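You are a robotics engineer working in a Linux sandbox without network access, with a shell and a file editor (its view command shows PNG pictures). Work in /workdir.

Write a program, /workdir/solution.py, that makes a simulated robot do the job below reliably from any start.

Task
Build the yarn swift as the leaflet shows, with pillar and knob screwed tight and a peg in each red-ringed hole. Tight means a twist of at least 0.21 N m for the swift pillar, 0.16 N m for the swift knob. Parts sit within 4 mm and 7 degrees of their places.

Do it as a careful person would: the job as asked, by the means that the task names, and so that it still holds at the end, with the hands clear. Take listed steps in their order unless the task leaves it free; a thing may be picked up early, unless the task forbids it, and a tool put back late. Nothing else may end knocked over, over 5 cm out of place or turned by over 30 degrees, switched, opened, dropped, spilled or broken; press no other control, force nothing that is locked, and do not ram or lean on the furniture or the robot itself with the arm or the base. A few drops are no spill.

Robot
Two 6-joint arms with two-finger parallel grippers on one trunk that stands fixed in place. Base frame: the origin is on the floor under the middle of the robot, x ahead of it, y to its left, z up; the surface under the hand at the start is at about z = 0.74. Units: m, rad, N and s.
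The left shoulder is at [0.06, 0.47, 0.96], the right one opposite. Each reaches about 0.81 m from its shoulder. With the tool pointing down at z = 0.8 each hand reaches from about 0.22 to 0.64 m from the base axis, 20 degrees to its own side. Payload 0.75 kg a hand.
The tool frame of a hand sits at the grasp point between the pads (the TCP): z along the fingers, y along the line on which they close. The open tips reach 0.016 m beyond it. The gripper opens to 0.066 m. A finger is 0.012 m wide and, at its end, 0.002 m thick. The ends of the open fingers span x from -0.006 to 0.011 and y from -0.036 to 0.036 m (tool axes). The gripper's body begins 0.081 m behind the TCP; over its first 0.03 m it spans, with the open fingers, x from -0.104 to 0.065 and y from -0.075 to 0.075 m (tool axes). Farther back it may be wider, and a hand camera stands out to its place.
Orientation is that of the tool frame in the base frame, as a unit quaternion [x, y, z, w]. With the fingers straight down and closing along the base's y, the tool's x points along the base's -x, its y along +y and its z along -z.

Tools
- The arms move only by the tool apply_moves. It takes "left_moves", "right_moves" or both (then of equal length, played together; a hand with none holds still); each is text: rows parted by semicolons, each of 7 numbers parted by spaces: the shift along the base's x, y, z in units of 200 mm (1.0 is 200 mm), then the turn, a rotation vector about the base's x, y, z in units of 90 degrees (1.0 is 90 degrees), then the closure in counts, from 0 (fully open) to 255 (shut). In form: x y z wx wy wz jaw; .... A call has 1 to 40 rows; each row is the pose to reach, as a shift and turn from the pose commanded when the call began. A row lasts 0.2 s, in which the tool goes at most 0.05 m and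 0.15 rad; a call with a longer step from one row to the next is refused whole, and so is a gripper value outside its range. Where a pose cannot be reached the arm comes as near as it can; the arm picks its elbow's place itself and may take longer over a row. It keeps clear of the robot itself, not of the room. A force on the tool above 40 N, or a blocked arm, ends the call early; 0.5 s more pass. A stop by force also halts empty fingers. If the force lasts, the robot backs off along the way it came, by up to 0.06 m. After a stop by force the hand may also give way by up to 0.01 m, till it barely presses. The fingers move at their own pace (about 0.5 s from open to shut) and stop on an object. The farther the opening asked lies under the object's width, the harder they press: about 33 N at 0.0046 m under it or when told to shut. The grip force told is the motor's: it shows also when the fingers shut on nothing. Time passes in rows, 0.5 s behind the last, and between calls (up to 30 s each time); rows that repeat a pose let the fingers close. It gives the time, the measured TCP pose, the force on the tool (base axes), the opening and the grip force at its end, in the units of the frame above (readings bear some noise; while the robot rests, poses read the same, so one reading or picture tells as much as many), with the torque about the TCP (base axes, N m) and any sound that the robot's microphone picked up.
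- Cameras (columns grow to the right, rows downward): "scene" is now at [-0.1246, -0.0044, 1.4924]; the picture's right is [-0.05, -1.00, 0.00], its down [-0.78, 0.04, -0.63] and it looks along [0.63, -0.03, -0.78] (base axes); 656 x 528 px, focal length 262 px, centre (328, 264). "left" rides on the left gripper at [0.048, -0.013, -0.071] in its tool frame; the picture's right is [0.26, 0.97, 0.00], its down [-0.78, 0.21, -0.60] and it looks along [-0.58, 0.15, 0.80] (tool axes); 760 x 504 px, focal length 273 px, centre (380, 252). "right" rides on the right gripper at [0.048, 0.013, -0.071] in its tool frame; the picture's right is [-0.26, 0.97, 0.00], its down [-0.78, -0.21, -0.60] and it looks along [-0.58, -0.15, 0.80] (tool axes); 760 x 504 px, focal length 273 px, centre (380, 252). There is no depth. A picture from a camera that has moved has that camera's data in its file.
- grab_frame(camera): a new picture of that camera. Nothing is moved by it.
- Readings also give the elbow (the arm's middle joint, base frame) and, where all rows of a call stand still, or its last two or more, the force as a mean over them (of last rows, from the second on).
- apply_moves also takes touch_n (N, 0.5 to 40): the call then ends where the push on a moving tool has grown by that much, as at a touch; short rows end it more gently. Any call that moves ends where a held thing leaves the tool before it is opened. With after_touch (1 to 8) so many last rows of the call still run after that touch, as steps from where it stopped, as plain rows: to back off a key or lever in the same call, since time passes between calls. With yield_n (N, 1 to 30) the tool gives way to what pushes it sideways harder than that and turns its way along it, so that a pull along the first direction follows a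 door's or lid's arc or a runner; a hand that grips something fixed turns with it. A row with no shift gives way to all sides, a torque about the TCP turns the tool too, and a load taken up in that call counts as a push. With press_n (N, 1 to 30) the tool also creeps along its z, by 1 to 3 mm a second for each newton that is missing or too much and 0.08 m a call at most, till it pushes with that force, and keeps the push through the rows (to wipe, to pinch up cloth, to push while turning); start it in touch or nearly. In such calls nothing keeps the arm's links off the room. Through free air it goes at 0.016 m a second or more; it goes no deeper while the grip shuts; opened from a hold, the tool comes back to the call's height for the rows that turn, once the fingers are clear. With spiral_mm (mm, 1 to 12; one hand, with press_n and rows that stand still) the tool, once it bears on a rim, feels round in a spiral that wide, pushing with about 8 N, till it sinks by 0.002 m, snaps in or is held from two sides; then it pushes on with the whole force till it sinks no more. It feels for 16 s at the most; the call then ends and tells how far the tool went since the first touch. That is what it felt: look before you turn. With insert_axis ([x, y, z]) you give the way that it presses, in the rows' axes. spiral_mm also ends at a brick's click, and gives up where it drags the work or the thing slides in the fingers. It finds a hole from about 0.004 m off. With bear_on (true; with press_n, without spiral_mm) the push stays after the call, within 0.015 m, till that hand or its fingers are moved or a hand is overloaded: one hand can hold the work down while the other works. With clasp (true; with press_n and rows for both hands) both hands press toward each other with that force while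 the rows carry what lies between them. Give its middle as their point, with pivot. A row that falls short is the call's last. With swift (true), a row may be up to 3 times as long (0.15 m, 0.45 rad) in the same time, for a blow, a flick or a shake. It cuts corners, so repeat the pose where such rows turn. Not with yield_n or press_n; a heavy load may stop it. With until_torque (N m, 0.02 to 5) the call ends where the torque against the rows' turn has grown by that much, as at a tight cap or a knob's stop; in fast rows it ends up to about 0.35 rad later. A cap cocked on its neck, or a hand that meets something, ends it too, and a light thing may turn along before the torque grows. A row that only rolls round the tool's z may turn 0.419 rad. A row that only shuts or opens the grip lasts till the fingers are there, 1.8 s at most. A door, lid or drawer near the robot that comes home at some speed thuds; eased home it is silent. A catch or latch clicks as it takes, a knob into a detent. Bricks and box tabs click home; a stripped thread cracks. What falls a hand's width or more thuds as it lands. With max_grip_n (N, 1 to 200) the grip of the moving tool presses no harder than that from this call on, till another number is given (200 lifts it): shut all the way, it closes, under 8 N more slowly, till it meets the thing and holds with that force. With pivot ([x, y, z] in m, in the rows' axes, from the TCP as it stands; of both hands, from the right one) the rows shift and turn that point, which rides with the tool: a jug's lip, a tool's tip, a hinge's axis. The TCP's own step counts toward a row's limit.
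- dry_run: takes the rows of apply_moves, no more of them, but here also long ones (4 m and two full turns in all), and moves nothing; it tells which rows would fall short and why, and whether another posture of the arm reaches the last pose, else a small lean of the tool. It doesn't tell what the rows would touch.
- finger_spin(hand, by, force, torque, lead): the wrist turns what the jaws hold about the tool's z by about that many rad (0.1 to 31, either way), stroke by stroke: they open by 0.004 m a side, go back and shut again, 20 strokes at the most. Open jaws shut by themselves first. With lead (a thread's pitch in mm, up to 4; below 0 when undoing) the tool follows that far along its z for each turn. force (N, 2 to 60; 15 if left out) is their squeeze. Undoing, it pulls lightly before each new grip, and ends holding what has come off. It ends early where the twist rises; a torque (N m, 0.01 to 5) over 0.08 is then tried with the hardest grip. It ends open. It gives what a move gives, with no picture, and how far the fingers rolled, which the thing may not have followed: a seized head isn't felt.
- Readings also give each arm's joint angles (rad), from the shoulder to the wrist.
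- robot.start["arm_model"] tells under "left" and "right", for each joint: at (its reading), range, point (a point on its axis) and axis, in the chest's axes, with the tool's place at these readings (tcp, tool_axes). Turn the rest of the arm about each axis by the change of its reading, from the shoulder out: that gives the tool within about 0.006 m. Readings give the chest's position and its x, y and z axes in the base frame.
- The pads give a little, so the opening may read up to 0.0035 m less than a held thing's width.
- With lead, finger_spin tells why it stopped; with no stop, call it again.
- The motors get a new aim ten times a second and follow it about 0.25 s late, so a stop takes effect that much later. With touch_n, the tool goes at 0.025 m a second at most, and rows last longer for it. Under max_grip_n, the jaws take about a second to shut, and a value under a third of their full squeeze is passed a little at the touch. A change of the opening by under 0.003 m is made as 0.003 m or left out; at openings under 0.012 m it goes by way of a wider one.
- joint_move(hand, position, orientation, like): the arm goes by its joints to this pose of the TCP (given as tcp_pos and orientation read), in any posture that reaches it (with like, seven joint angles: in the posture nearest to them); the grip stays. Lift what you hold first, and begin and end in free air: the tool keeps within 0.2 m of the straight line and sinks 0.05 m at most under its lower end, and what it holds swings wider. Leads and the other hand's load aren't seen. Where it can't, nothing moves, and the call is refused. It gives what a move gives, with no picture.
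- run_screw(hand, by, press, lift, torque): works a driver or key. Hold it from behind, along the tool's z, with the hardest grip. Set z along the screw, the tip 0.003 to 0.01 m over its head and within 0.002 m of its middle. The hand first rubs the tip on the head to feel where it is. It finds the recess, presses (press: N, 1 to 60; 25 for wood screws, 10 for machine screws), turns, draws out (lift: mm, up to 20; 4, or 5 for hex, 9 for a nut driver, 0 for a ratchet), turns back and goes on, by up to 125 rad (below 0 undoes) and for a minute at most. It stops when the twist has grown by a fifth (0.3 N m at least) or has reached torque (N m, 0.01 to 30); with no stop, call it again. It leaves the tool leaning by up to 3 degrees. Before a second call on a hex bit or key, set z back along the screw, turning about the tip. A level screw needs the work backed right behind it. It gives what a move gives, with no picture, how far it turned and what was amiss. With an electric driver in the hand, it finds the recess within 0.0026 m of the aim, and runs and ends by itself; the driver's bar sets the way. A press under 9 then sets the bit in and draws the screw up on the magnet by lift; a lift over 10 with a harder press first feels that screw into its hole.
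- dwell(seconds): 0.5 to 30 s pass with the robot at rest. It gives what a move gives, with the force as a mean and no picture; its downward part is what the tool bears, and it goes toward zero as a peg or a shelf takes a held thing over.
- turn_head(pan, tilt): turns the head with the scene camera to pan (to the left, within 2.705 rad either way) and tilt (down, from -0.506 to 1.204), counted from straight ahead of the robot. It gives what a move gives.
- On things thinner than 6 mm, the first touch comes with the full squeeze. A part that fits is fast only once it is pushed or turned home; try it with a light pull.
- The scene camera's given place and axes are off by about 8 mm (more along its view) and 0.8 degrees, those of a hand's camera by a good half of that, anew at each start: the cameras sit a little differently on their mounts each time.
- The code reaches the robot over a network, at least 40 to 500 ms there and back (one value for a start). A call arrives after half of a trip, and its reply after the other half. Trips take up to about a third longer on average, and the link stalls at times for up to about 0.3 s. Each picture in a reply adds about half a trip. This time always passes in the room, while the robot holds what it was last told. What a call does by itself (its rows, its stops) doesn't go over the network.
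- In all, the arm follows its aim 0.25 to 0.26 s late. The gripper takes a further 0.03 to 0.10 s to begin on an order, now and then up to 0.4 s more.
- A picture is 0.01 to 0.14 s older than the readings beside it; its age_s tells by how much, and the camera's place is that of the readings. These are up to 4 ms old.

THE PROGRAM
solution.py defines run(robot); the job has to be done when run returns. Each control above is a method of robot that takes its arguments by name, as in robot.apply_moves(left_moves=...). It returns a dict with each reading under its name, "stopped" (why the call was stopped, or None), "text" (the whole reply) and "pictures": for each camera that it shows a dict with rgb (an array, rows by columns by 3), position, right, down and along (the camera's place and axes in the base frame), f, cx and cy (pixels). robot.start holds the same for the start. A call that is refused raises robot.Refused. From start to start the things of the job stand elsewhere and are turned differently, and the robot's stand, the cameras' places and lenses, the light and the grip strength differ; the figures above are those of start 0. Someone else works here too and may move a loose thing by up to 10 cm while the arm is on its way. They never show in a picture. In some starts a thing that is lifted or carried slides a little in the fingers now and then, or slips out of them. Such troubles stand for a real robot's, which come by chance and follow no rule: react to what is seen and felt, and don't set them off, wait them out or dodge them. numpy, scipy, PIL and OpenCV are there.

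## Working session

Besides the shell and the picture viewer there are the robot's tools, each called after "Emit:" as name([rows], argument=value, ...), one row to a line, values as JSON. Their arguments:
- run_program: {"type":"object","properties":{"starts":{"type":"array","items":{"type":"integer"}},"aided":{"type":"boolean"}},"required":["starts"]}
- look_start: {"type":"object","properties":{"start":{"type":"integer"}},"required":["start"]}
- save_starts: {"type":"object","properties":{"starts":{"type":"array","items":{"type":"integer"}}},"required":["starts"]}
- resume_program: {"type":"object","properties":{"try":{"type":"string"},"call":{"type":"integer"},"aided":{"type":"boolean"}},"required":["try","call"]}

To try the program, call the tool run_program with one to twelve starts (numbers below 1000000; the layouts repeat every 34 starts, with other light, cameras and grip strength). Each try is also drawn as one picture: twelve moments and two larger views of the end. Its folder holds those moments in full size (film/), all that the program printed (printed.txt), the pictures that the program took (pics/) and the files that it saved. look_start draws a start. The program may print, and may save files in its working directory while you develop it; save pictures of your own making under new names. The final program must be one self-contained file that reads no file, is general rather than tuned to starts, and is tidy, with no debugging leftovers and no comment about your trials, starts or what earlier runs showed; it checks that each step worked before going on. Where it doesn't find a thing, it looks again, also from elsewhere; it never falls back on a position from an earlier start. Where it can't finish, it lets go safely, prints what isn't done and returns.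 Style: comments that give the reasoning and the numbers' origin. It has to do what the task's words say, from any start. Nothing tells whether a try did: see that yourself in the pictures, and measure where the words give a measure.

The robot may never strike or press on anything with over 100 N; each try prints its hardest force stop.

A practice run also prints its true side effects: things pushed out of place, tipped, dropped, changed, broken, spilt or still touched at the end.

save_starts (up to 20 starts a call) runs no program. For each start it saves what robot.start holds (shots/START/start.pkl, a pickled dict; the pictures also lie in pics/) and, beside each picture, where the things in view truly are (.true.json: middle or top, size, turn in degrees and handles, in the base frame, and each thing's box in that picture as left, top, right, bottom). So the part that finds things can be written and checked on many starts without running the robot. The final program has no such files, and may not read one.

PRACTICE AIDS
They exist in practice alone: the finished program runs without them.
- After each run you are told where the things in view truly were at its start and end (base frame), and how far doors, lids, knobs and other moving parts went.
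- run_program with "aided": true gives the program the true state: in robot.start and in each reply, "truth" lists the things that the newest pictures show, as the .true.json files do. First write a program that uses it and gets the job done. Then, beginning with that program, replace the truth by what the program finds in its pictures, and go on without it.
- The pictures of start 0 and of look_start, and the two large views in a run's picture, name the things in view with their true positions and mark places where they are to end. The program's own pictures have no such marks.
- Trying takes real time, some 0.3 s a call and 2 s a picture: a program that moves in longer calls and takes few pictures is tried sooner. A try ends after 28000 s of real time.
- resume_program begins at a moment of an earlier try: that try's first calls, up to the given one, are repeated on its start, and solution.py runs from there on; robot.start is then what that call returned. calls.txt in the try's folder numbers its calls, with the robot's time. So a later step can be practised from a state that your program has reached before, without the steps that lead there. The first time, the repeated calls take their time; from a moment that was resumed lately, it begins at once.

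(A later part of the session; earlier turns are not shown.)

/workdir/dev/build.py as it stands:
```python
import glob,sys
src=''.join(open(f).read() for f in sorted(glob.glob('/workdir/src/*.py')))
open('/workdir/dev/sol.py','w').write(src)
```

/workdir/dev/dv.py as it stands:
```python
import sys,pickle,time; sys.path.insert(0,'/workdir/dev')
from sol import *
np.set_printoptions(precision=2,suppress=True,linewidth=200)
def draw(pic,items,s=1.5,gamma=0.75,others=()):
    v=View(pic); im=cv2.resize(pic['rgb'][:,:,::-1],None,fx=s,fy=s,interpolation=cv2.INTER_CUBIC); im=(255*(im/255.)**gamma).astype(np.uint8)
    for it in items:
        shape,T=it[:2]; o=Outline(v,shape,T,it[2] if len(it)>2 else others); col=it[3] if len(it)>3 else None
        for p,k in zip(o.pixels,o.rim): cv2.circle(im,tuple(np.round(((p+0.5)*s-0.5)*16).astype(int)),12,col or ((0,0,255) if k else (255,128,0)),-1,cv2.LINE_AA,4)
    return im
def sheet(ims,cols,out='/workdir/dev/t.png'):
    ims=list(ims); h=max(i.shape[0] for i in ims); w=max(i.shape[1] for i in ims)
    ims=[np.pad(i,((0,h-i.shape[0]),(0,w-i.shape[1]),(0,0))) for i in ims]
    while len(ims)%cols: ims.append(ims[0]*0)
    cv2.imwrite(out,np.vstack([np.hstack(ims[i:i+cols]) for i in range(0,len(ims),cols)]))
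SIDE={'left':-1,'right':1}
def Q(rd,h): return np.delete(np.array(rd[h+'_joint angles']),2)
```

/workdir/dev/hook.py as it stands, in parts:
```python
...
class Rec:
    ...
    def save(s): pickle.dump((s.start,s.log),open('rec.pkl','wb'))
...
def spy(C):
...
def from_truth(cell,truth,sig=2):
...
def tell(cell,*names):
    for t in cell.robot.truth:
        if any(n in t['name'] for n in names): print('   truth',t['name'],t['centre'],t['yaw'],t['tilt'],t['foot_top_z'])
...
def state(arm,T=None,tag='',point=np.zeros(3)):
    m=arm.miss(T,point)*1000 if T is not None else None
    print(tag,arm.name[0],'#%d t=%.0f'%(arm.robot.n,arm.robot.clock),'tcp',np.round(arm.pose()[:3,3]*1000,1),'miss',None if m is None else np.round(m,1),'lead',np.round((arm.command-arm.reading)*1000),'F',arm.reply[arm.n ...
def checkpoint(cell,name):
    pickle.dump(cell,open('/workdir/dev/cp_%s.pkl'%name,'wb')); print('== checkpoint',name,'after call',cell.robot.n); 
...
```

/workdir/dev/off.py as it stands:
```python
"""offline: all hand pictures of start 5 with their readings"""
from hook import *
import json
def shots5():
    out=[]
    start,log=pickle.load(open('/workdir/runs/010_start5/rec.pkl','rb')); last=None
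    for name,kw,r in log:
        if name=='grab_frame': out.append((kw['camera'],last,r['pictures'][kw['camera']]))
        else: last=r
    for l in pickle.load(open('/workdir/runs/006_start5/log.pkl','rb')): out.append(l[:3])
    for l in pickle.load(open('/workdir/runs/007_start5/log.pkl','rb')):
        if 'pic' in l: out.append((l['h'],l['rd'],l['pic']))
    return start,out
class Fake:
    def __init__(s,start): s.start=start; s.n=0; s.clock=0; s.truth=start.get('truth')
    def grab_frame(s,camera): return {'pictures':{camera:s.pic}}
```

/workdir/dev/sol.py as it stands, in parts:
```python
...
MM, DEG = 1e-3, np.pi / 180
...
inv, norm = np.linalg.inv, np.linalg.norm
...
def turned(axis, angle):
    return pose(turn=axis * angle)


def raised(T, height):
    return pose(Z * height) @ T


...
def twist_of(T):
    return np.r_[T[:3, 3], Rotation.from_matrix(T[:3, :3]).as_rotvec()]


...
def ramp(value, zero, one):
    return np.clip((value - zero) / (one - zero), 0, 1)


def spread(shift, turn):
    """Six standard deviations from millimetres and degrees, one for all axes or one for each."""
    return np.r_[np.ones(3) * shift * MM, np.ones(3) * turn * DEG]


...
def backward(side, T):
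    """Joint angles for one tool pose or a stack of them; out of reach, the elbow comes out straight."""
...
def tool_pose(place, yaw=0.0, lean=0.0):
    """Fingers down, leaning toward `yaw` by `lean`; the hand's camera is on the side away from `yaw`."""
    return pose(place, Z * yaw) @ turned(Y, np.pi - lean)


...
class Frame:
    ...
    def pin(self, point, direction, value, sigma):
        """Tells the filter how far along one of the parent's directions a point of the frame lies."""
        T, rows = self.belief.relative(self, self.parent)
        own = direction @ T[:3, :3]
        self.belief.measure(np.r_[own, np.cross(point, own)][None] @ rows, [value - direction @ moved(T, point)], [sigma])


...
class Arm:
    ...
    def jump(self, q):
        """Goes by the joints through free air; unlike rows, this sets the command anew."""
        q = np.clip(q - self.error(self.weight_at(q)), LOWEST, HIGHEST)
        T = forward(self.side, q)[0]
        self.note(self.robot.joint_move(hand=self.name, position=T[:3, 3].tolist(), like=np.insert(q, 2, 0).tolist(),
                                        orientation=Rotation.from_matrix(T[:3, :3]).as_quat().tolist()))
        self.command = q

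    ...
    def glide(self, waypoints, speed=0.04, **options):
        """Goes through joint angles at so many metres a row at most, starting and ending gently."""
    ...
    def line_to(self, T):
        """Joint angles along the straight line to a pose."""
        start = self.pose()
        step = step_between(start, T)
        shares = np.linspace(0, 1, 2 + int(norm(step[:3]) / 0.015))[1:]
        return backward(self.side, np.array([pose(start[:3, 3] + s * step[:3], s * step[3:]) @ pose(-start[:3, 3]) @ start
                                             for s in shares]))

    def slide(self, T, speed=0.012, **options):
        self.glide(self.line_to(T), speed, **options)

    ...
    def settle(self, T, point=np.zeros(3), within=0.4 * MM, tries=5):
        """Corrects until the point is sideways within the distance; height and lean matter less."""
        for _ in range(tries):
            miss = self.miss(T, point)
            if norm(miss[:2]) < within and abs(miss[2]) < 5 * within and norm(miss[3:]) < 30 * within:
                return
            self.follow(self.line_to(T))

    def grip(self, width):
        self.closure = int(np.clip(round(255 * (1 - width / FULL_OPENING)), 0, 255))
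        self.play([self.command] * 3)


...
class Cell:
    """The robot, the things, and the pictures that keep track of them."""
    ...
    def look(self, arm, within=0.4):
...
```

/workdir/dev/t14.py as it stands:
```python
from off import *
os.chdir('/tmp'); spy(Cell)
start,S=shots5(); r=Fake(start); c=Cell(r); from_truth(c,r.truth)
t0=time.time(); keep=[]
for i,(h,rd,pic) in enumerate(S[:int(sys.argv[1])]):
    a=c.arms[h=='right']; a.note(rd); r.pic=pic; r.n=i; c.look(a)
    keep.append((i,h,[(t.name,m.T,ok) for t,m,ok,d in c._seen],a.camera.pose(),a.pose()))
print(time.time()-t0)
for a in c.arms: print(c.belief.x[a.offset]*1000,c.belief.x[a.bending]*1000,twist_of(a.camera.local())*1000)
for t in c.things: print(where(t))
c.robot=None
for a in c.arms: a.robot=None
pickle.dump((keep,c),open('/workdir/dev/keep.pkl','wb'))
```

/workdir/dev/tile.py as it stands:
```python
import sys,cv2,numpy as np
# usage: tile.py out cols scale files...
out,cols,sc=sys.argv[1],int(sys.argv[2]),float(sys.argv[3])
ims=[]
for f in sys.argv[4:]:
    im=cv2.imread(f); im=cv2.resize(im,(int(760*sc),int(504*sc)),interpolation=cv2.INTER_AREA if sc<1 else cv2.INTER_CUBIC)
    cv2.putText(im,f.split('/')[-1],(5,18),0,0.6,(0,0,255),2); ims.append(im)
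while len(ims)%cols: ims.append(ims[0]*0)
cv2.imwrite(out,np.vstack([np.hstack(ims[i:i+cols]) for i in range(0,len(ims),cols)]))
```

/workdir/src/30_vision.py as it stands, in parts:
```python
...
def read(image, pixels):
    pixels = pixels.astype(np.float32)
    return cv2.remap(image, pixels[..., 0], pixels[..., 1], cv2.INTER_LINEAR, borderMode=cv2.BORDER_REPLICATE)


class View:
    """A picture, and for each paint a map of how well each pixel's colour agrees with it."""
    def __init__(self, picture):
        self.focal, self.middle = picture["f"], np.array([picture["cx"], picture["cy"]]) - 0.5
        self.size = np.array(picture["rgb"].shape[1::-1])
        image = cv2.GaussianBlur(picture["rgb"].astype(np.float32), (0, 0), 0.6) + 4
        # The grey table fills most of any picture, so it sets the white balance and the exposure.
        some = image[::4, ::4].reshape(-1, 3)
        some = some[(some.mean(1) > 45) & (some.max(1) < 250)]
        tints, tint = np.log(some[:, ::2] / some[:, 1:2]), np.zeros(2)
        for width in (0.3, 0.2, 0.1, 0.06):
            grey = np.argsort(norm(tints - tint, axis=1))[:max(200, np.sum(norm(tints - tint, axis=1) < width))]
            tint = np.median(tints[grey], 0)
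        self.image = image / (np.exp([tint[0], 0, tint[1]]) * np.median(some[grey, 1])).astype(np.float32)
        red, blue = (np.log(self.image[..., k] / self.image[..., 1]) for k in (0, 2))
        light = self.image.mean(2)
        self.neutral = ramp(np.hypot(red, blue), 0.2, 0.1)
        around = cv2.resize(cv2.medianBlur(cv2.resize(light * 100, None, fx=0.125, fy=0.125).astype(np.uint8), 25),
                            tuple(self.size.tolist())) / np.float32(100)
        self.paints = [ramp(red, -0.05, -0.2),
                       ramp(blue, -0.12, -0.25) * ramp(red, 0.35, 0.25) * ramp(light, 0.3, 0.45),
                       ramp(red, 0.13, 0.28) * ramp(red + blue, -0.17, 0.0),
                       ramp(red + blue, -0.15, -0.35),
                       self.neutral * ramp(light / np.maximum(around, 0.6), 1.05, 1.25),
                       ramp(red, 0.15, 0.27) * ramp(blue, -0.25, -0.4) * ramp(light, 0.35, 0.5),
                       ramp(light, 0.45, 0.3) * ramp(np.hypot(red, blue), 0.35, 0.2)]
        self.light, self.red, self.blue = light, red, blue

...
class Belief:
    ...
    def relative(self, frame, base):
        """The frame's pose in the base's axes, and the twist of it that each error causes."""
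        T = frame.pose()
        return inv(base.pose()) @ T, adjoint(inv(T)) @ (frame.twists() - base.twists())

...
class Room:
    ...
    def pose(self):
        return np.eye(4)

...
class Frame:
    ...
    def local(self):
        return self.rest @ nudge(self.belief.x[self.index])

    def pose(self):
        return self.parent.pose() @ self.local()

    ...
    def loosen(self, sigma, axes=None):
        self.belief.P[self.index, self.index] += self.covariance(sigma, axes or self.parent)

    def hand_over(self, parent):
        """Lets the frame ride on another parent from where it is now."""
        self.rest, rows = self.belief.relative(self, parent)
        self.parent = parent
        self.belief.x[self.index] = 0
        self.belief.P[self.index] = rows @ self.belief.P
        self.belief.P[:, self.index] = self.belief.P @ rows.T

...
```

View /workdir/start0/pics/000_scene.png

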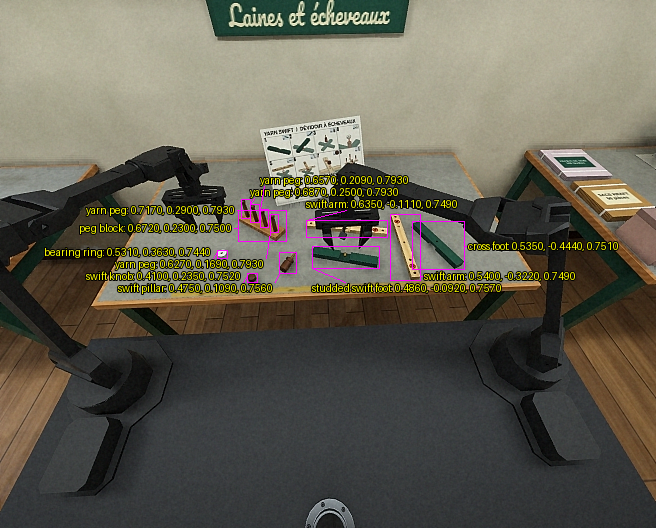

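View /workdir/dev/m0.png

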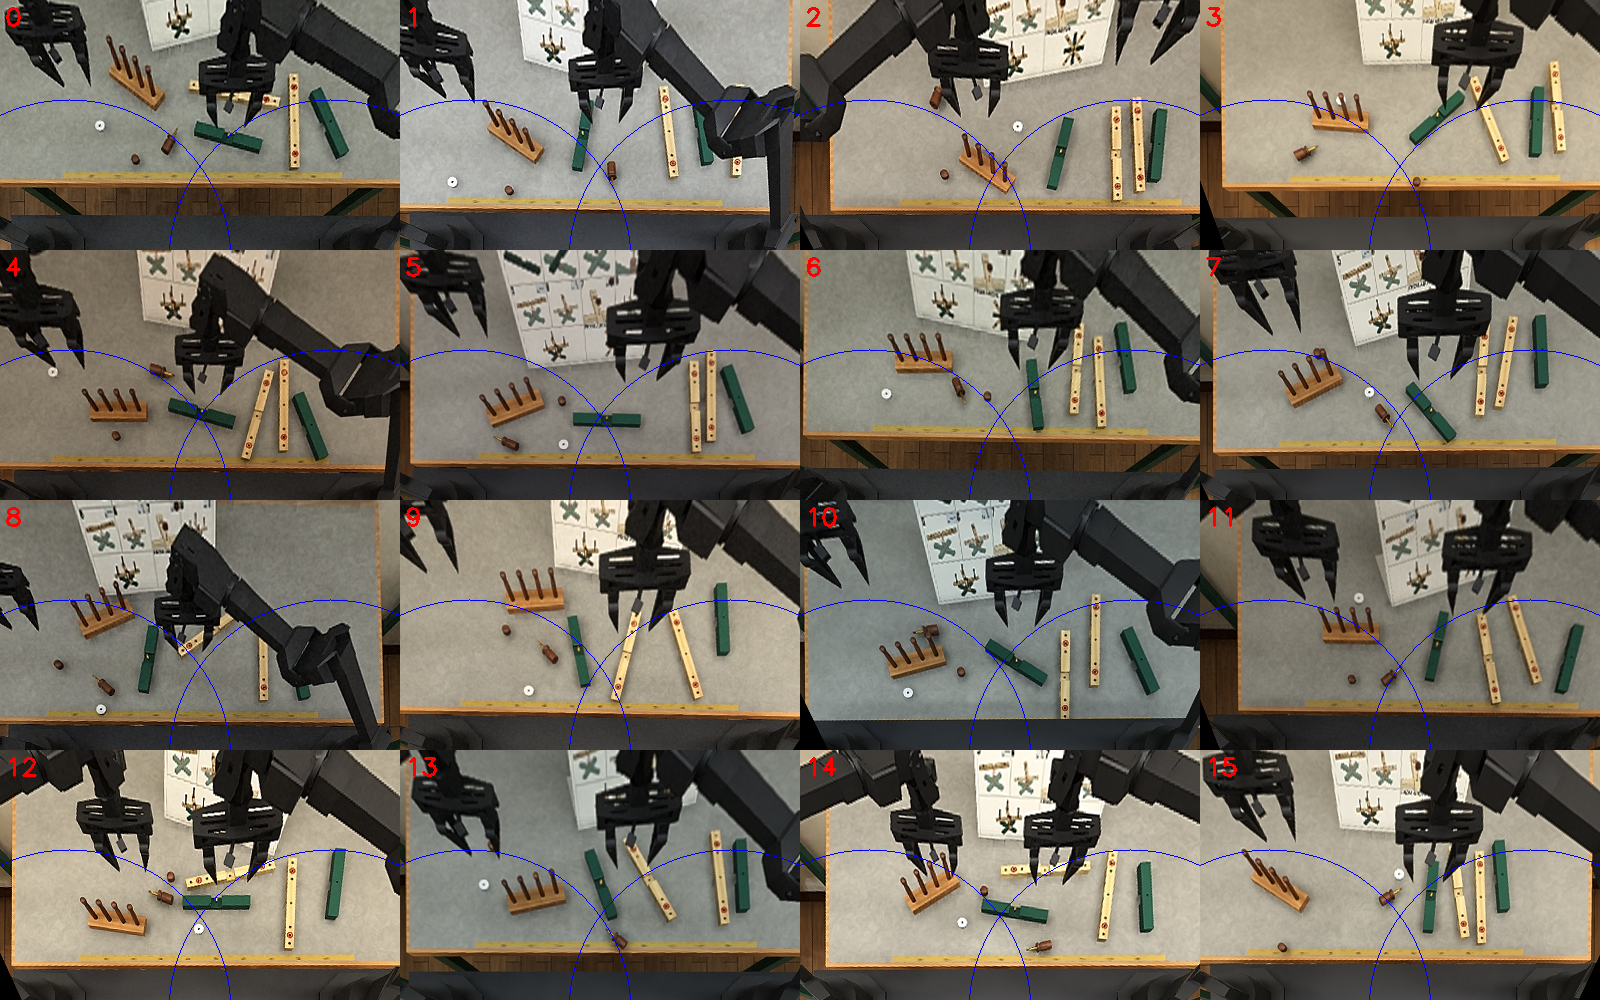

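```bash
cd /workdir; python3 dev/build.py; export OMP_NUM_THREADS=1; cd dev; python3 t14.py 16; cat /workdir/shots/5/pics/000_scene.true.json | head -c 2500
```

```text
   look 0 r lower arm s0.82 c0.95 z2.4 d10.0 | upper arm s0.99 c0.86 z1.3 d2.0 | cross foot s0.99 c0.99 z1.3 d0.6
   look 1 r lower arm s0.93 c0.85 z2.4 d2.7 | upper arm s0.91 c0.98 z1.0 d0.5 | cross foot s1.00 c1.00 z0.7 d0.3 | studded foot s0.91 c1.00 z0.6 d0.7
   look 2 r studded foot s0.93 c0.86 z2.7 d5.3 | lower arm s0.93 c0.88 z1.6 d1.3 | upper arm s0.97 c0.77 z0.6 d0.2 | peg 4 s1.00 c0.88 z0.6 d1.7 | knob s0.75 c0.80 z0.9 d1.7
   look 3 r lower arm s1.00 c1.00 z1.2 d2.1 | studded foot s0.78 c0.96 z1.1 d0.9 | bearing ring s0.96 c0.64 z1.2 d2.1
   look 4 l peg block s0.70 c0.82 z1.8 d18.1 | peg 2 s0.73 c0.90 z3.0 d7.5 | peg 3 s0.82 c0.95 z0.8 d0.8 | peg 1 s0.79 c0.85 z3.2 d5.1 | peg 4 s0.67 c0.98 z2.0 d2.9 | pillar s0.85 c0.98 z3.2 d7.4 | knob s0.82 c1.00 z4.7 d7.2
   look 5 l **studded foot s0.92 c0.98 z6.4 d12.1 | **knob s0.53 c0.99 z1.8 d5.1 | **bearing ring s0.60 c0.80 z5.5 d12.1
   look 6 l **studded foot s0.83 c0.99 z5.3 d14.6 | **peg block s0.75 c0.52 z6.0 d11.5 | **peg 4 s0.75 c0.79 z7.7 d18.0 | peg 3 s0.66 c0.54 z1.5 d4.3 | **knob s0.62 c0.95 z4.6 d9.5
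   look 7 l **studded foot s0.88 c0.98 z5.7 d12.7 | pillar s0.74 c0.79 z2.8 d6.0 | knob s0.78 c0.91 z2.3 d4.7 | **bearing ring s0.76 c0.85 z5.7 d7.1
   look 8 r studded foot s0.95 c0.94 z2.1 d2.2 | lower arm s0.99 c0.94 z1.7 d1.2 | **knob s0.48 c0.53 z0.4 d0.3
   look 9 r studded foot s0.94 c0.84 z3.6 d1.8 | lower arm s1.00 c0.88 z0.8 d0.6 | **peg block s0.74 c0.00 z0.8 d0.7 | **knob s0.62 c0.69 z1.3 d0.9
   look 10 r studded foot s0.93 c0.91 z1.8 d1.4 | **peg block s0.98 c0.48 z1.1 d0.9 | bearing ring s0.93 c0.61 z1.5 d1.5 | knob s0.88 c0.73 z0.9 d0.6
   look 11 r studded foot s0.94 c1.00 z1.1 d1.0 | **peg block s0.98 c0.45 z2.0 d1.3 | peg 4 s0.93 c0.97 z1.0 d0.6 | peg 3 s1.00 c0.97 z1.0 d1.3 | peg 2 s0.95 c0.94 z2.0 d2.2 | bearing ring s0.95 c0.60 z0.5 d0.3 | knob s0.84 c0.74 z0.2 d0.1
   look 12 r studded foot s0.72 c1.00 z1.7 d0.7 | knob s0.76 c0.70 z1.1 d0.6 | bearing ring s0.93 c0.62 z0.8 d0.4
   look 13 r studded foot s0.77 c0.88 z1.9 d1.6 | lower arm s0.98 c0.98 z1.4 d1.1 | bearing ring s0.91 c0.49 z2.9 d1.8
   look 14 r studded foot s0.82 c0.87 z2.3 d0.7 | lower arm s0.98 c0.99 z3.8 d1.7 | bearing ring s0.85 c0.48 z2.3 d0.8
   look 15 r studded foot s0.79 c0.87 z1.8 d0.4 | lower arm s0.98 c0.97 z0.7 d0.3 | bearing ring s0.85 c0.49 z2.9 d1.0
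4.433256387710571
[  6.89 -29.25  -1.84 -13.35  24.23  10.01] [ 0.    2.38 -0.31 -0.63 -2.16 -0.  ] [  49.07  -10.49  -68.74 -553.27 -411.83 1265.08]
[ 28.51 -15.81  16.02 -54.66 -47.57 -25.94] [ 0.    1.08  0.67  0.25 -1.95 -0.  ] [  49.75   14.08  -73.29 -438.15 -586.54 1752.8 ]
studded foot at [389.1 -14.1 739.4] yaw 88.9 tilt 0.1
cross foot at [ 464.4 -480.1  739.9] yaw 20.0 tilt 0.1
pillar at [284.6 310.3 755.1] yaw 67.2 tilt 88.8
bearing ring at [303.2 140.6 740.2] yaw 3.0 tilt 0.1
lower arm at [ 435.7 -328.2  740.3] yaw 2.0 tilt 0.1
upper arm at [ 474.8 -385.   740. ] yaw 0.2 tilt 0.0
knob at [455.  144.2 740.3] yaw -117.1 tilt 0.0
peg block at [432.  313.5 739.7] yaw -68.6 tilt 0.0
peg 1 at [399.3 387.7 744. ] yaw -67.9 tilt 2.0
peg 2 at [419.6 340.5 744. ] yaw -68.0 tilt 0.5
peg 3 at [438.7 291.8 744. ] yaw -68.0 tilt 0.4
peg 4 at [457.1 243.8 744.1] yaw -68.0 tilt 0.7
{"time_s": 0.0, "things": [{"name": "studded swift foot", "centre": [0.387, -0.013, 0.757], "size": [0.24, 0.036, 0.034], "yaw": 89.0, "tilt": 0, "foot_top_z": [0.74, 0.774], "box": [286, 326, 368, 342]}, {"name": "cross foot", "centre": [0.462, -0.479, 0.751], "size": [0.24, 0.036, 0.022], "yaw": 20.0, "tilt": 180, "foot_top_z": [0.74, 0.762], "box": [441, 281, 505, 343]}, {"name": "bearing ring", "centre": [0.302, 0.141, 0.744], "size": [0.034, 0.034, 0.009], "yaw": 3.0, "tilt": 0, "foot_top_z": [0.74, 0.749], "box": [266, 358, 279, 371]}, {"name": "swift arm", "centre": [0.434, -0.327, 0.749], "size": [0.32, 0.03, 0.018], "yaw": 2.0, "tilt": 0, "foot_top_z": [0.74, 0.758], "box": [407, 280, 451, 368]}, {"name": "swift arm", "centre": [0.472, -0.384, 0.749], "size": [0.32, 0.03, 0.018], "yaw": 0.0, "tilt": 180, "foot_top_z": [0.74, 0.758], "box": [421, 272, 464, 354]}, {"name": "yarn peg", "centre":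 [0.4, 0.383, 0.793], "size": [0.018, 0.018, 0.099], "yaw": -68.0, "tilt": 0, "foot_top_z": [0.744, 0.843], "box": [180, 315, 195, 336]}, {"name": "yarn peg", "centre": [0.419, 0.336, 0.793], "size": [0.018, 0.018, 0.099], "yaw": -68.0, "tilt": 0, "foot_top_z": [0.744, 0.843], "box": [199, 309, 213, 330]}, {"name": "yarn peg", "centre": [0.437, 0.29, 0.793], "size": [0.018, 0.018, 0.099], "yaw": -68.0, "tilt": 0, "foot_top_z": [0.744, 0.843], "box": [217, 303, 229, 325]}, {"name": "yarn peg", "centre": [0.456, 0.243, 0.793], "size": [0.018, 0.018, 0.099], "yaw": -68.0, "tilt": 0, "foot_top_z": [0.744, 0.843], "box": [235, 298, 246, 319]}, {"name": "swift pillar", "centre": [0.306, 0.346, 0.756], "size": [0.032, 0.032, 0.089], "yaw": -113.0, "tilt": 89, "foot_top_z": [0.739, 0.773], "box": [182, 357, 214, 375]}, {"name": "swift knob", "centre": [0.454, 0.146, 0.752], "size": [0.028, 0.028, 0.024], "yaw": -117.0, "tilt": 0, "foot_top_z": [0.74, 0.764], "box": [270, 313, 280, 323]}, {"name": "peg block", "centre": [0.428, 0.313, 0.75], "size": [0.2, 0.06, 0.02], "yaw": -68.0, "tilt": 0, "foot_top_z": [0.74, 0.76], "box": [183, 308, 254, 349]}, {"name": "leaflet", "centre": [0.692, 0.068, 0.873], "size": [0.42, 0.193, 0.265], "yaw": -84.0, "tilt": 0, "foot_top_z": [0.74, 1.005], "box": [230, 193, 362, 292]}]}
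```

```bash
cd /workdir; python3 dev/tile.py dev/t.png 2 1.1 /tmp/ov/004.jpg /tmp/ov/005.jpg /tmp/ov/006.jpg /tmp/ov/007.jpg
```

```text
(no output)
```

View /workdir/dev/t.png

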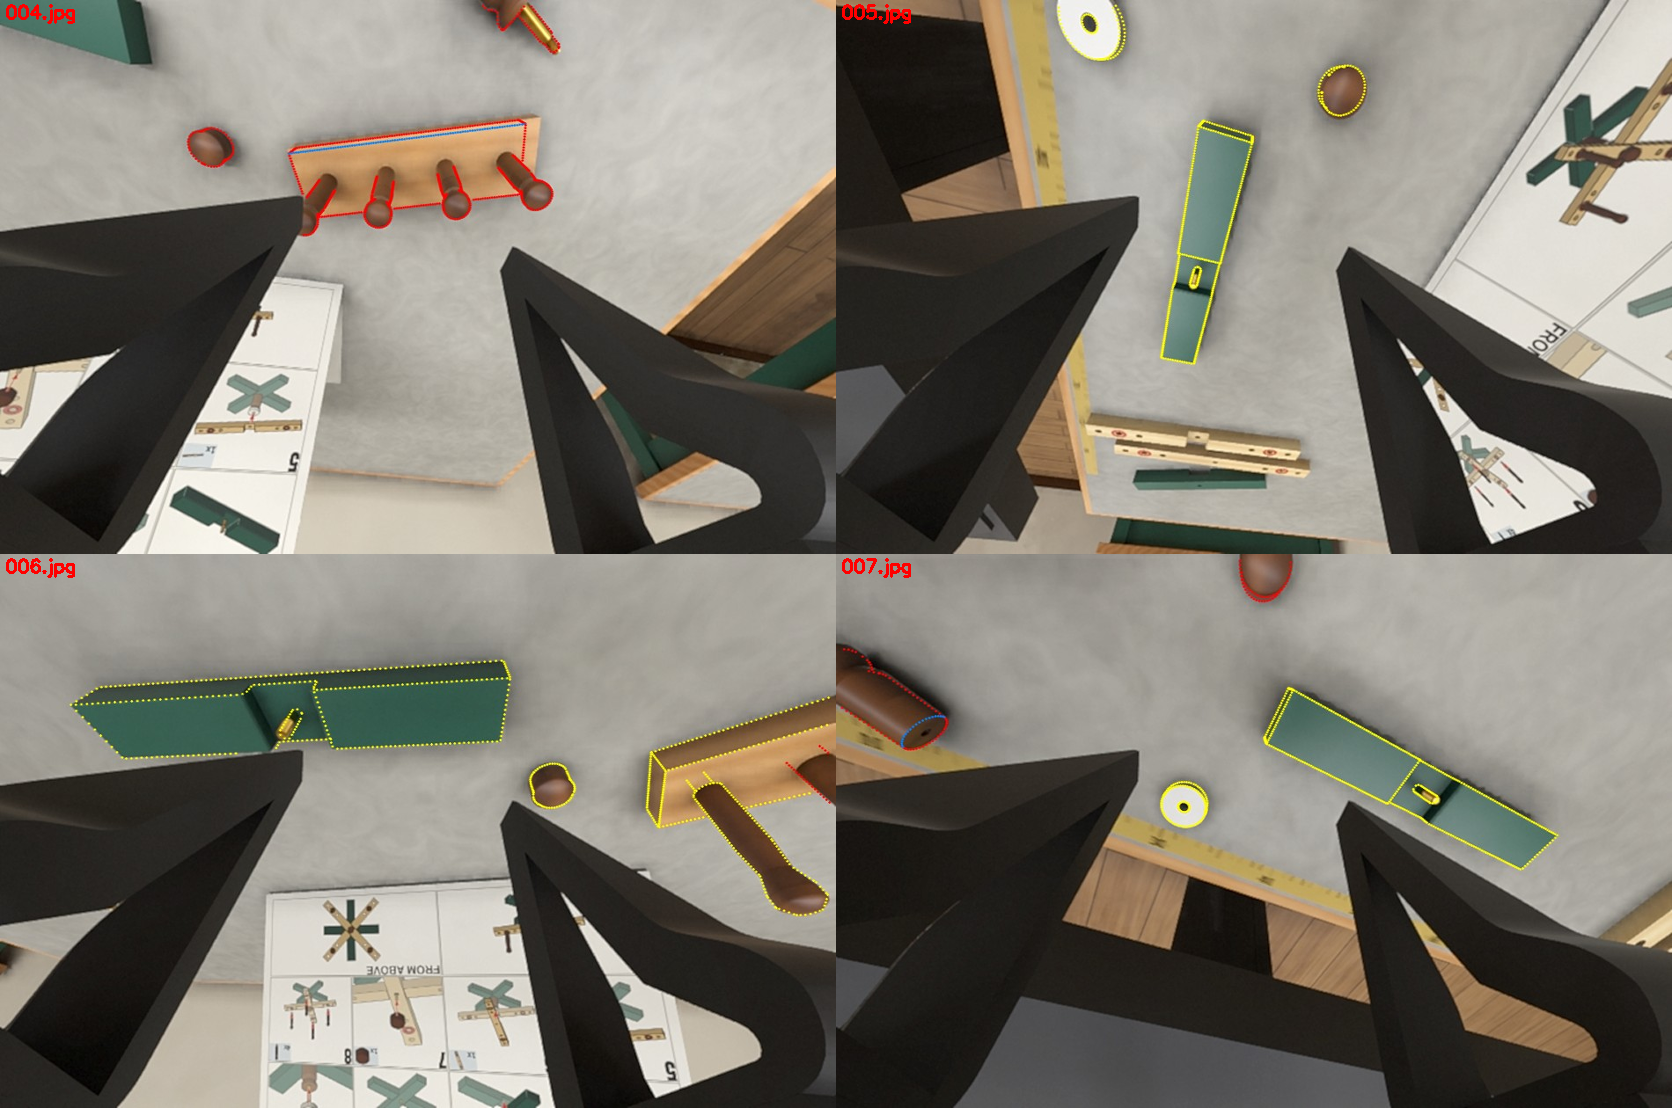

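```bash
cd /workdir/dev; export OMP_NUM_THREADS=1; cat > t15.py <<'E'
from off import *
start,S=shots5()
print(len(S))
ims=[]
for i in (4,6,9,11):
    v=View(S[i][2])
    ims.append(S[i][2]['rgb'][:,:,::-1])
    ims.append(np.dstack([(255*v.paints[k]).astype(np.uint8) for k in (PALE,BROWN,ORANGE)]))
sheet([cv2.resize(i,None,fx=.6,fy=.6) for i in ims],4)
v=View(S[4][2])
for p in [(300,150),(400,150),(470,130),(350,125)]: print(p,v.red[p[1],p[0]],v.blue[p[1],p[0]],v.light[p[1],p[0]])
v=View(S[6][2])
for p in [(700,150),(700,190),(595,220),(690,260),(730,310)]: print(p,v.red[p[1],p[0]],v.blue[p[1],p[0]],v.light[p[1],p[0]])
E
python3 t15.py; cat t7.py
```

```text
119
(300, 150) 0.31760013 -0.40727067 0.79105276
(400, 150) 0.5126627 -0.5452715 0.30827987
(470, 130) 0.30227682 -0.37121361 0.91079825
(350, 125) 0.27198255 -0.35448536 0.9427562
(700, 150) 0.4149409 -0.4884371 0.36875668
(700, 190) 0.3011771 -0.42126897 1.0095729
(595, 220) 0.32997194 -0.35775253 0.51282626
(690, 260) 0.543614 -0.46112838 0.31113663
(730, 310) 0.5313781 -0.35184148 0.32221973
import sys; sys.path.insert(0,'/workdir/dev')
from k0 import *
np.set_printoptions(precision=2,suppress=True,linewidth=200)
L=pickle.load(open('/workdir/runs/006_start5/log.pkl','rb'))
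def unroll(v,T,zr,rmax,s=1e-4):
    # picture resampled so that a lathe's outline shows as radius over height (tangent rays)
    eye=inv(T)[:3,3]; d=np.hypot(*eye[:2]); e=np.r_[eye[:2]/d,0]; n=np.array([-e[1],e[0],0])
    Z,Rr=np.meshgrid(np.arange(*zr,s),np.arange(-rmax,rmax,s))
    sn=Rr/d; P=(Rr*sn)[...,None]*e+(Rr*np.sqrt(1-sn**2))[...,None]*n+Z[...,None]*[0,0,1]
    uv=v.proj(ap(T,P.reshape(-1,3))).reshape(*Z.shape,2).astype('f')
    im=cv2.remap(v.rgb[:,:,::-1].copy(),uv[...,0].copy(),uv[...,1].copy(),cv2.INTER_CUBIC)
    im=(255*(im/255.)**0.7).astype(np.uint8)
    for x in np.arange(0,zr[1],.005):
        c=int(round((x-zr[0])/s)); im[::4,min(c,im.shape[1]-1)]=(255,255,0); cv2.putText(im,'%d'%round(x*1000),(c+1,12),0,0.4,(0,0,255),1)
    for y in np.arange(-.02,.0201,.005):
        c=int(round((y+rmax)/s))
        if 0<=c<len(im): im[c,::4]=(255,255,0)
    return im
if __name__=='__main__':
  mm=lambda p:[(a/1000,b/1000) for a,b in p]
  pil=Shape().lathe(mm([(0,0),(16,0),(16,31),(11,40),(15,45),(15,50),(4,50),(4,79),(3,79),(3,89),(0,89)])).done()
  out=[]
  for i in(21,22,23,24):
    v=View(L[i][2]); classes(v); best=None
    for yaw in (67-90+k for k in (90,)):
      for dx in(-.01,0,.01):
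       for dy in(-.01,0,.01):
        a=np.array([np.cos(np.radians(yaw)),np.sin(np.radians(yaw)),0])
        W=pose(np.array([.306+dx,.346+dy,.756])-a*.0445,Rz(np.radians(yaw))@Ry(np.pi/2))
        ins=np.maximum(v.cl['brown'],v.cl['pale'])
        T,H,q=fit(v,pil,inv(v.T)@W,[.01]*3+[.1]*3,ins,(30,24,16,10,6,4,3,2.5,2.5))
        if best is None or q>best[0]: best=(q,T)
    print(i,best[0],(v.T@best[1])[:3,2:].T)
    im=draw(v,[(pil,best[1])],2); c=v.proj(ap(best[1],np.array([[0,0,.04]])))[0]*2
    crop=cv2.getRectSubPix(im,(600,400),tuple(c))
    out.append(np.hstack([unroll(v,best[1],(-.005,.095),.02)[:400,:1000],crop]))
  cv2.imwrite('dev/t.png',np.vstack(out))
```

View /workdir/dev/t.png

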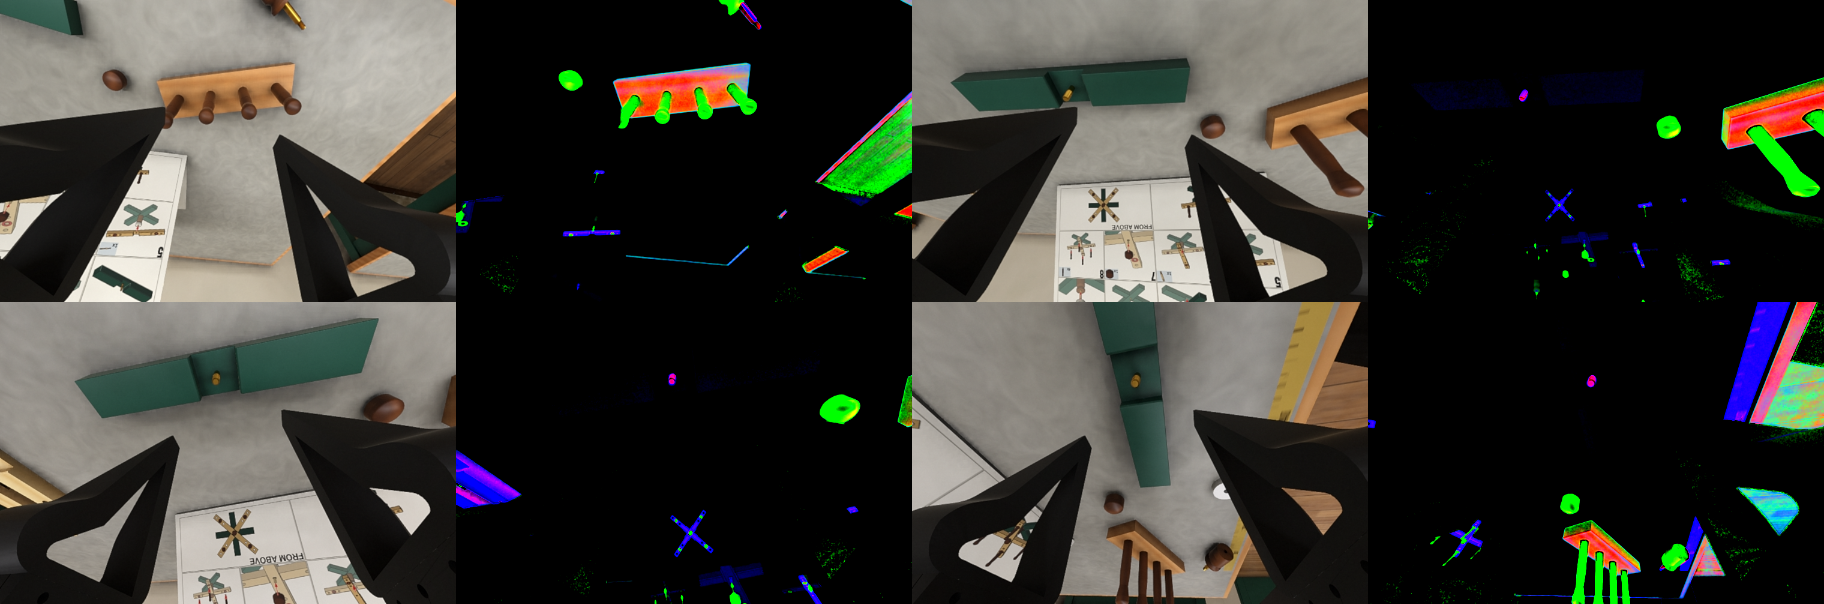

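```bash
cd /workdir; export OMP_NUM_THREADS=1
python3 - <<'E'
import re
s=open('src/30_vision.py').read()
s=s.replace("ramp(red, 0.15, 0.27) * ramp(blue, -0.25, -0.4) * ramp(light, 0.35, 0.5),","ramp(red, 0.1, 0.2) * ramp(blue, -0.15, -0.28) * ramp(light, 0.15, 0.3),")
s=s.replace("ramp(red, 0.13, 0.28) * ramp(red + blue, -0.17, 0.0),","ramp(red, 0.13, 0.28) * ramp(red + blue, -0.17, 0.0) * ramp(light, 0.95, 0.65),")
open('src/30_vision.py','w').write(s)
E
python3 dev/build.py; cd dev; python3 t14.py 16; ls /workdir/shots/1 /workdir/shots/1/pics /workdir/shots/2/pics
```

```text
   look 0 r lower arm s0.82 c0.95 z2.4 d10.0 | upper arm s0.99 c0.86 z1.3 d2.0 | cross foot s0.99 c0.99 z1.3 d0.6
   look 1 r lower arm s0.93 c0.85 z2.4 d2.7 | upper arm s0.91 c0.98 z1.0 d0.5 | cross foot s1.00 c1.00 z0.7 d0.3 | studded foot s0.91 c1.00 z0.6 d0.7
   look 2 r studded foot s0.93 c0.86 z2.7 d5.3 | lower arm s0.93 c0.88 z1.6 d1.3 | upper arm s0.97 c0.77 z0.6 d0.2 | peg 4 s1.00 c0.88 z0.6 d1.7 | knob s0.75 c0.80 z0.9 d1.7
   look 3 r lower arm s0.93 c1.00 z1.2 d2.1 | studded foot s0.77 c0.96 z1.1 d0.9 | bearing ring s0.96 c0.64 z1.2 d2.1
   look 4 l peg block s0.97 c0.97 z0.6 d3.8 | peg 2 s0.89 c0.94 z0.5 d1.1 | peg 3 s0.94 c0.95 z0.6 d1.1 | peg 1 s0.98 c0.92 z0.4 d0.7 | peg 4 s0.95 c0.97 z0.5 d0.7 | pillar s0.85 c0.95 z0.5 d0.9 | knob s0.74 c1.00 z0.9 d1.6
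   look 5 l studded foot s0.95 c0.97 z1.2 d2.9 | knob s0.87 c0.99 z0.5 d0.5 | bearing ring s0.82 c0.77 z1.6 d1.7
   look 6 l studded foot s0.95 c0.99 z1.1 d0.5 | peg block s0.97 c0.99 z0.8 d0.7 | peg 4 s0.83 c0.97 z1.3 d0.8 | knob s0.80 c0.84 z0.5 d0.2
   look 7 l studded foot s0.94 c0.98 z0.9 d0.9 | pillar s0.94 c0.72 z0.7 d0.6 | knob s0.96 c0.92 z0.3 d0.1 | bearing ring s0.86 c0.84 z0.6 d0.3
   look 8 r studded foot s0.96 c0.94 z1.8 d1.9 | lower arm s0.99 c0.93 z1.5 d1.0 | **knob s0.42 c0.60 z0.7 d0.3
   look 9 r studded foot s0.94 c0.84 z3.6 d1.8 | lower arm s1.00 c0.88 z0.8 d0.5 | peg block s1.00 c0.92 z1.0 d0.5 | knob s0.71 c0.74 z0.8 d0.3
   look 10 r studded foot s0.93 c0.91 z1.7 d1.4 | peg block s0.98 c0.99 z0.7 d0.5 | bearing ring s0.93 c0.63 z1.1 d0.5 | knob s0.82 c0.76 z0.5 d0.2
   look 11 r studded foot s0.93 c1.00 z1.0 d1.1 | peg block s0.97 c0.97 z0.7 d0.4 | peg 4 s0.94 c0.99 z0.6 d0.3 | peg 3 s0.98 c0.94 z0.6 d0.7 | peg 2 s0.90 c0.93 z0.5 d0.5 | bearing ring s0.95 c0.60 z0.2 d0.1 | knob s0.77 c0.79 z0.7 d0.3
   look 12 r studded foot s0.72 c1.00 z1.7 d0.8 | knob s0.74 c0.71 z1.1 d0.5 | bearing ring s0.94 c0.63 z0.6 d0.3
   look 13 r studded foot s0.79 c0.88 z1.8 d1.6 | lower arm s0.98 c0.98 z1.1 d0.8 | bearing ring s0.91 c0.50 z2.7 d1.7
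   look 14 r studded foot s0.85 c0.87 z2.3 d0.7 | lower arm s0.98 c0.99 z3.6 d1.6 | bearing ring s0.85 c0.49 z2.2 d0.7
   look 15 r studded foot s0.80 c0.87 z1.7 d0.4 | lower arm s0.99 c0.97 z0.9 d0.3 | bearing ring s0.85 c0.49 z2.9 d1.0
4.517873048782349
[-6.93  8.66 -1.63 -1.5   7.98  2.5 ] [ 0.   -0.99 -0.21 -0.8   1.28  0.  ] [  49.1   -10.1   -68.78 -549.91 -415.16 1265.58]
[ 31.39 -14.43  15.94 -55.78 -48.18 -24.  ] [ 0.    0.93  0.24  0.2  -1.66 -0.  ] [  49.78   14.04  -73.29 -438.54 -586.37 1752.75]
studded foot at [388.6 -12.8 739.6] yaw 89.0 tilt 0.1
cross foot at [ 464.6 -478.8  739.9] yaw 20.0 tilt 0.1
pillar at [288.7 306.1 755. ] yaw 67.0 tilt 88.8
bearing ring at [302.5 141.7 740.3] yaw 3.0 tilt 0.1
lower arm at [ 435.7 -326.9  740.3] yaw 2.1 tilt 0.1
upper arm at [ 474.9 -383.6  740. ] yaw 0.2 tilt 0.0
knob at [454.8 147.4 740. ] yaw -117.0 tilt 0.0
peg block at [428.1 313.9 739.9] yaw -68.2 tilt 0.1
peg 1 at [399.9 383.9 744. ] yaw -68.0 tilt 0.5
peg 2 at [419.  337.4 744. ] yaw -67.9 tilt 0.1
peg 3 at [437.5 290.8 744. ] yaw -67.9 tilt 0.2
peg 4 at [456.  244.4 744.1] yaw -67.7 tilt 0.1
/workdir/shots/1:
pics
start.pkl

/workdir/shots/1/pics:
000_left.json
000_left.png
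000_right.json
000_right.png
000_scene.json
000_scene.png

/workdir/shots/2/pics:
000_left.json
000_left.png
000_left.true.json
000_right.json
000_right.png
000_right.true.json
000_scene.json
000_scene.png
000_scene.true.json
```

```bash
cd /workdir; export OMP_NUM_THREADS=1
cat > dev/sk.py <<'E'
from hook import *
spy(Cell)
PARK=lambda a: backward(a.side,tool_pose([.36,-.58*a.side,1.03]))
def goto(a,T,high=.93):
    A=a.pose(); ws=[]
    if A[2,3]<high-.01: ws+=list(a.line_to(raised(A,high-A[2,3])))
    if T[2,3]<high-.01: ws+=list(backward(a.side,np.array([raised(T,h) for h in np.linspace(high-T[2,3],0,5)])))
    else: ws.append(backward(a.side,T))
    a.glide(ws)
def tight(c):
    sd=lambda t:np.sqrt(np.diag(c.belief.P))[t.index]*1000
def relsd(c,f,b):
    T,rows=c.belief.relative(f,b); return np.sqrt(np.diag(rows@c.belief.P@rows.T))*1000
def pick(c,a,t,G,opening,width,lift=.05,up=.06):
    a.grip(opening)
    T=t.pose()@G; goto(a,raised(T,up)); c.look(a)
    T=t.pose()@G; a.slide(raised(T,.025)); c.look(a); state(a,raised(t.pose()@G,.025),'near')
    T=t.pose()@G; a.slide(T,.008); state(a,T,'at')
    a.settle(T,within=1*MM); state(a,T,'at')
    a.grip(0); state(a,T,'gripped')
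    t.hand_over(a); t.loosen(spread((1,2,1),(1.5,2,3)))
    t.pin(G[:3,3],Y,0,.3*MM)
    a.slide(raised(a.pose(),lift)); state(a,None,'lifted'); c.look(a)
    print('in hand vs plan',twist_of(G@t.local())*1000,'sd',relsd(c,t,a))
def bar_grasp(off,height,sign=1,lean=0):
    # bar axes -> tool; hole toward the camera
    return tool_pose([sign*off,0,height],0 if sign>0 else np.pi,lean)
E
cat > solution.py <<'E'
import sys; sys.path.insert(0,'/workdir/dev')
from sk import *
def run(robot):
    robot=Rec(robot)
    try: go(robot)
    finally: robot.save()
def go(robot):
    c=Cell(robot); L,R=c.arms
    from_truth(c,robot.truth)
    for a in c.arms: a.jump(PARK(a))
    for a,views in((R,[([.42,-.42,.93],0,0),([.40,-.08,.90],20,15)]),(L,[([.40,.1,.92],-90,0),([.40,.3,.95],0,0)])):
        for p,yaw,lean in views:
            T=tool_pose(p,yaw*DEG,lean*DEG); a.glide([backward(a.side,T)]); c.look(a)
        a.glide([PARK(a)])
    G=bar_grasp(.034,.023,-1)
    G=bar_grasp(.034,.023,1)
    pick(c,R,c.cross,G,.052,.036)
    tell(c,'cross')
    checkpoint(c,'a')
    seat=lambda h: raised(c.foot.pose()@turned(Z,-np.pi/2),h)@inv(c.cross.local())
    goto(R,seat(.07)); c.look(R); state(R,seat(.07),'over')
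    R.slide(seat(.032)); c.look(R); P=c.cross.local()[:3,3]; state(R,seat(.032),'near',P)
    print('sd',relsd(c,c.cross,c.foot))
    R.settle(seat(.028),P); state(R,seat(.028),'near',P); c.look(R); state(R,seat(.028),'near',P)
    tell(c,'foot')
    for h in(.018,.008,.0,-.004):
        R.slide(seat(h),.004,learn=False); state(R,seat(h),'down %g'%h,P)
    c.look(R); tell(c,'foot')
    R.grip(.052); c.cross.hand_over(c.foot); c.cross.loosen(spread(2,2)); R.slide(raised(R.pose(),.06)); c.look(R); tell(c,'foot')
    print(twist_of(c.cross.local())*1000)
    checkpoint(c,'b')
E
```

```text
(no output)
```

Emit:
run_program(starts=[5], aided=true)

```text
start 5: the program ran to its end; ended at 73 s after 36 calls; force stops 0; side effects: none; picture: runs/011_start5/film.png
truly, at the start (base frame, m): studded swift foot middle [0.387, -0.013, 0.757], turned 89.0 degrees; cross foot middle [0.462, -0.479, 0.751], turned 20.0 degrees; bearing ring middle [0.302, 0.141, 0.744], turned 3.0 degrees; swift arm middle [0.434, -0.327, 0.749], turned 2.0 degrees; swift arm middle [0.472, -0.384, 0.749], turned 0.0 degrees; yarn peg middle [0.4, 0.383, 0.793], turned -68.0 degrees; yarn peg middle [0.419, 0.336, 0.793], turned -68.0 degrees; yarn peg middle [0.437, 0.29, 0.793], turned -68.0 degrees; yarn peg middle [0.456, 0.243, 0.793], turned -68.0 degrees; swift pillar middle [0.306, 0.346, 0.756], turned -113.0 degrees; swift knob middle [0.454, 0.146, 0.752], turned -117.0 degrees; peg block middle [0.428, 0.313, 0.75], turned -68.0 degrees; leaflet middle [0.692, 0.068, 0.873], turned -84.0 degrees
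truly, at the end (base frame, m): 
ll 21
   look 23 r cross foot s0.84 c1.00 z0.4 d0.1 | studded foot s0.97 c0.99 z4.6 d4.1 | lower arm s0.97 c0.89 z0.8 d0.4 | **knob s0.61 c0.79 z1.1 d0.5
over r #23 t=52 tcp [415.6 -13.1 831.6] miss [  7.1  -0.9   0.6  -3.  -29.   -6.4] lead [  1. -10. -27.   1.   1.   3.] F [-6.5, -8.1, -1.9] T [-0.05, 0.02, 0.08] w 0.0354
   look 25 r cross foot s0.96 c1.00 z0.4 d0.1 | studded foot s1.00 c1.00 z1.6 d0.7 | **knob s0.63 c0.42 z0.6 d0.3
near r #25 t=55 tcp [425.2 -11.9 796.3] miss [ -2.5  -2.3  -2.  -11.6   4.1   1.7] lead [ -5. -15.  -8.  -5.   2.   6.] F [2.6, 2.7, -0.2] T [0.01, 0.03, 0.0] w 0.0354
sd [0.2  0.27 0.22 5.65 2.83 1.69]
near r #27 t=58 tcp [422.8 -14.2 789.8] miss [ 0.   0.3  0.4  1.5 -1.4  0.9] lead [  5. -39. -10.   3.  -2.   0.] F [-0.7, -1.2, -1.9] T [-0.01, -0.12, -0.02] w 0.0354
   look 28 r cross foot s0.95 c1.00 z0.3 d0.0 | studded foot s1.00 c0.99 z1.5 d0.4 | **knob s0.83 c0.23 z1.2 d0.6
near r #28 t=58 tcp [422.9 -14.1 790. ] miss [ 0.   0.2  0.1 -0.1  0.   1.1] lead [  5. -39. -10.   3.  -2.   0.] F [-0.7, -1.2, -1.9] T [-0.01, -0.12, -0.02] w 0.0354
   truth studded swift foot [0.387, -0.013, 0.757] 89.0 0 [0.74, 0.774]
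   truth cross foot [0.387, -0.014, 0.779] -1.0 179 [0.766, 0.791]
down 0.018 r #29 t=61 tcp [422.1 -14.7 779.9] miss [ 0.9  0.9  0.1  2.9 -4.2  1.3] lead [  0. -14. -13.  -1.  -4.  -4.] F [-5.0, -7.4, 0.2] T [-0.01, -0.05, 0.05] w 0.0354
down 0.008 r #30 t=63 tcp [423.7 -13.3 773. ] miss [-0.9 -0.7 -2.7 -3.5  2.7  1.4] lead [  1. -10. -10.  -1.  -2.  -0.] F [-0.8, -1.0, 2.6] T [-0.08, 0.19, 0.04] w 0.0354
down 0 r #31 t=66 tcp [423.  -13.7 763.9] miss [-0.1 -0.1 -1.8  0.4  0.2  0.6] lead [ -0. -13.  -9.   1.  -5.  -0.] F [-2.4, -3.5, 2.3] T [-0.03, 0.21, 0.03] w 0.0354
down -0.004 r #32 t=68 tcp [423.9 -12.6 762.3] miss [-1.1 -1.3 -4.  -4.6  4.1  0.6] lead [ 0. -9. -7.  1. -4. -4.] F [-5.3, -6.9, 4.6] T [0.06, -0.01, 0.0] w 0.0354
   look 33 r studded foot s0.93 c1.00 z4.0 d1.2 | cross foot s0.81 c1.00 z3.7 d0.2
   truth studded swift foot [0.388, -0.012, 0.757] 89.0 0 [0.74, 0.774]
   truth cross foot [0.388, -0.012, 0.751] -1.0 180 [0.74, 0.762]
   look 36 r studded foot s0.96 c1.00 z2.0 d0.9 | cross foot s1.00 c0.99 z1.3 d2.4 | lower arm s1.00 c0.87 z1.2 d0.7 | **knob s0.56 c0.78 z1.8 d0.9
   truth studded swift foot [0.388, -0.012, 0.757] 89.0 0 [0.74, 0.774]
   truth cross foot [0.388, -0.012, 0.751] -1.0 180 [0.74, 0.762]
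[    0.44    -0.39    -0.27    10.66    11.74 -1571.08]
== checkpoint b after call 36
```

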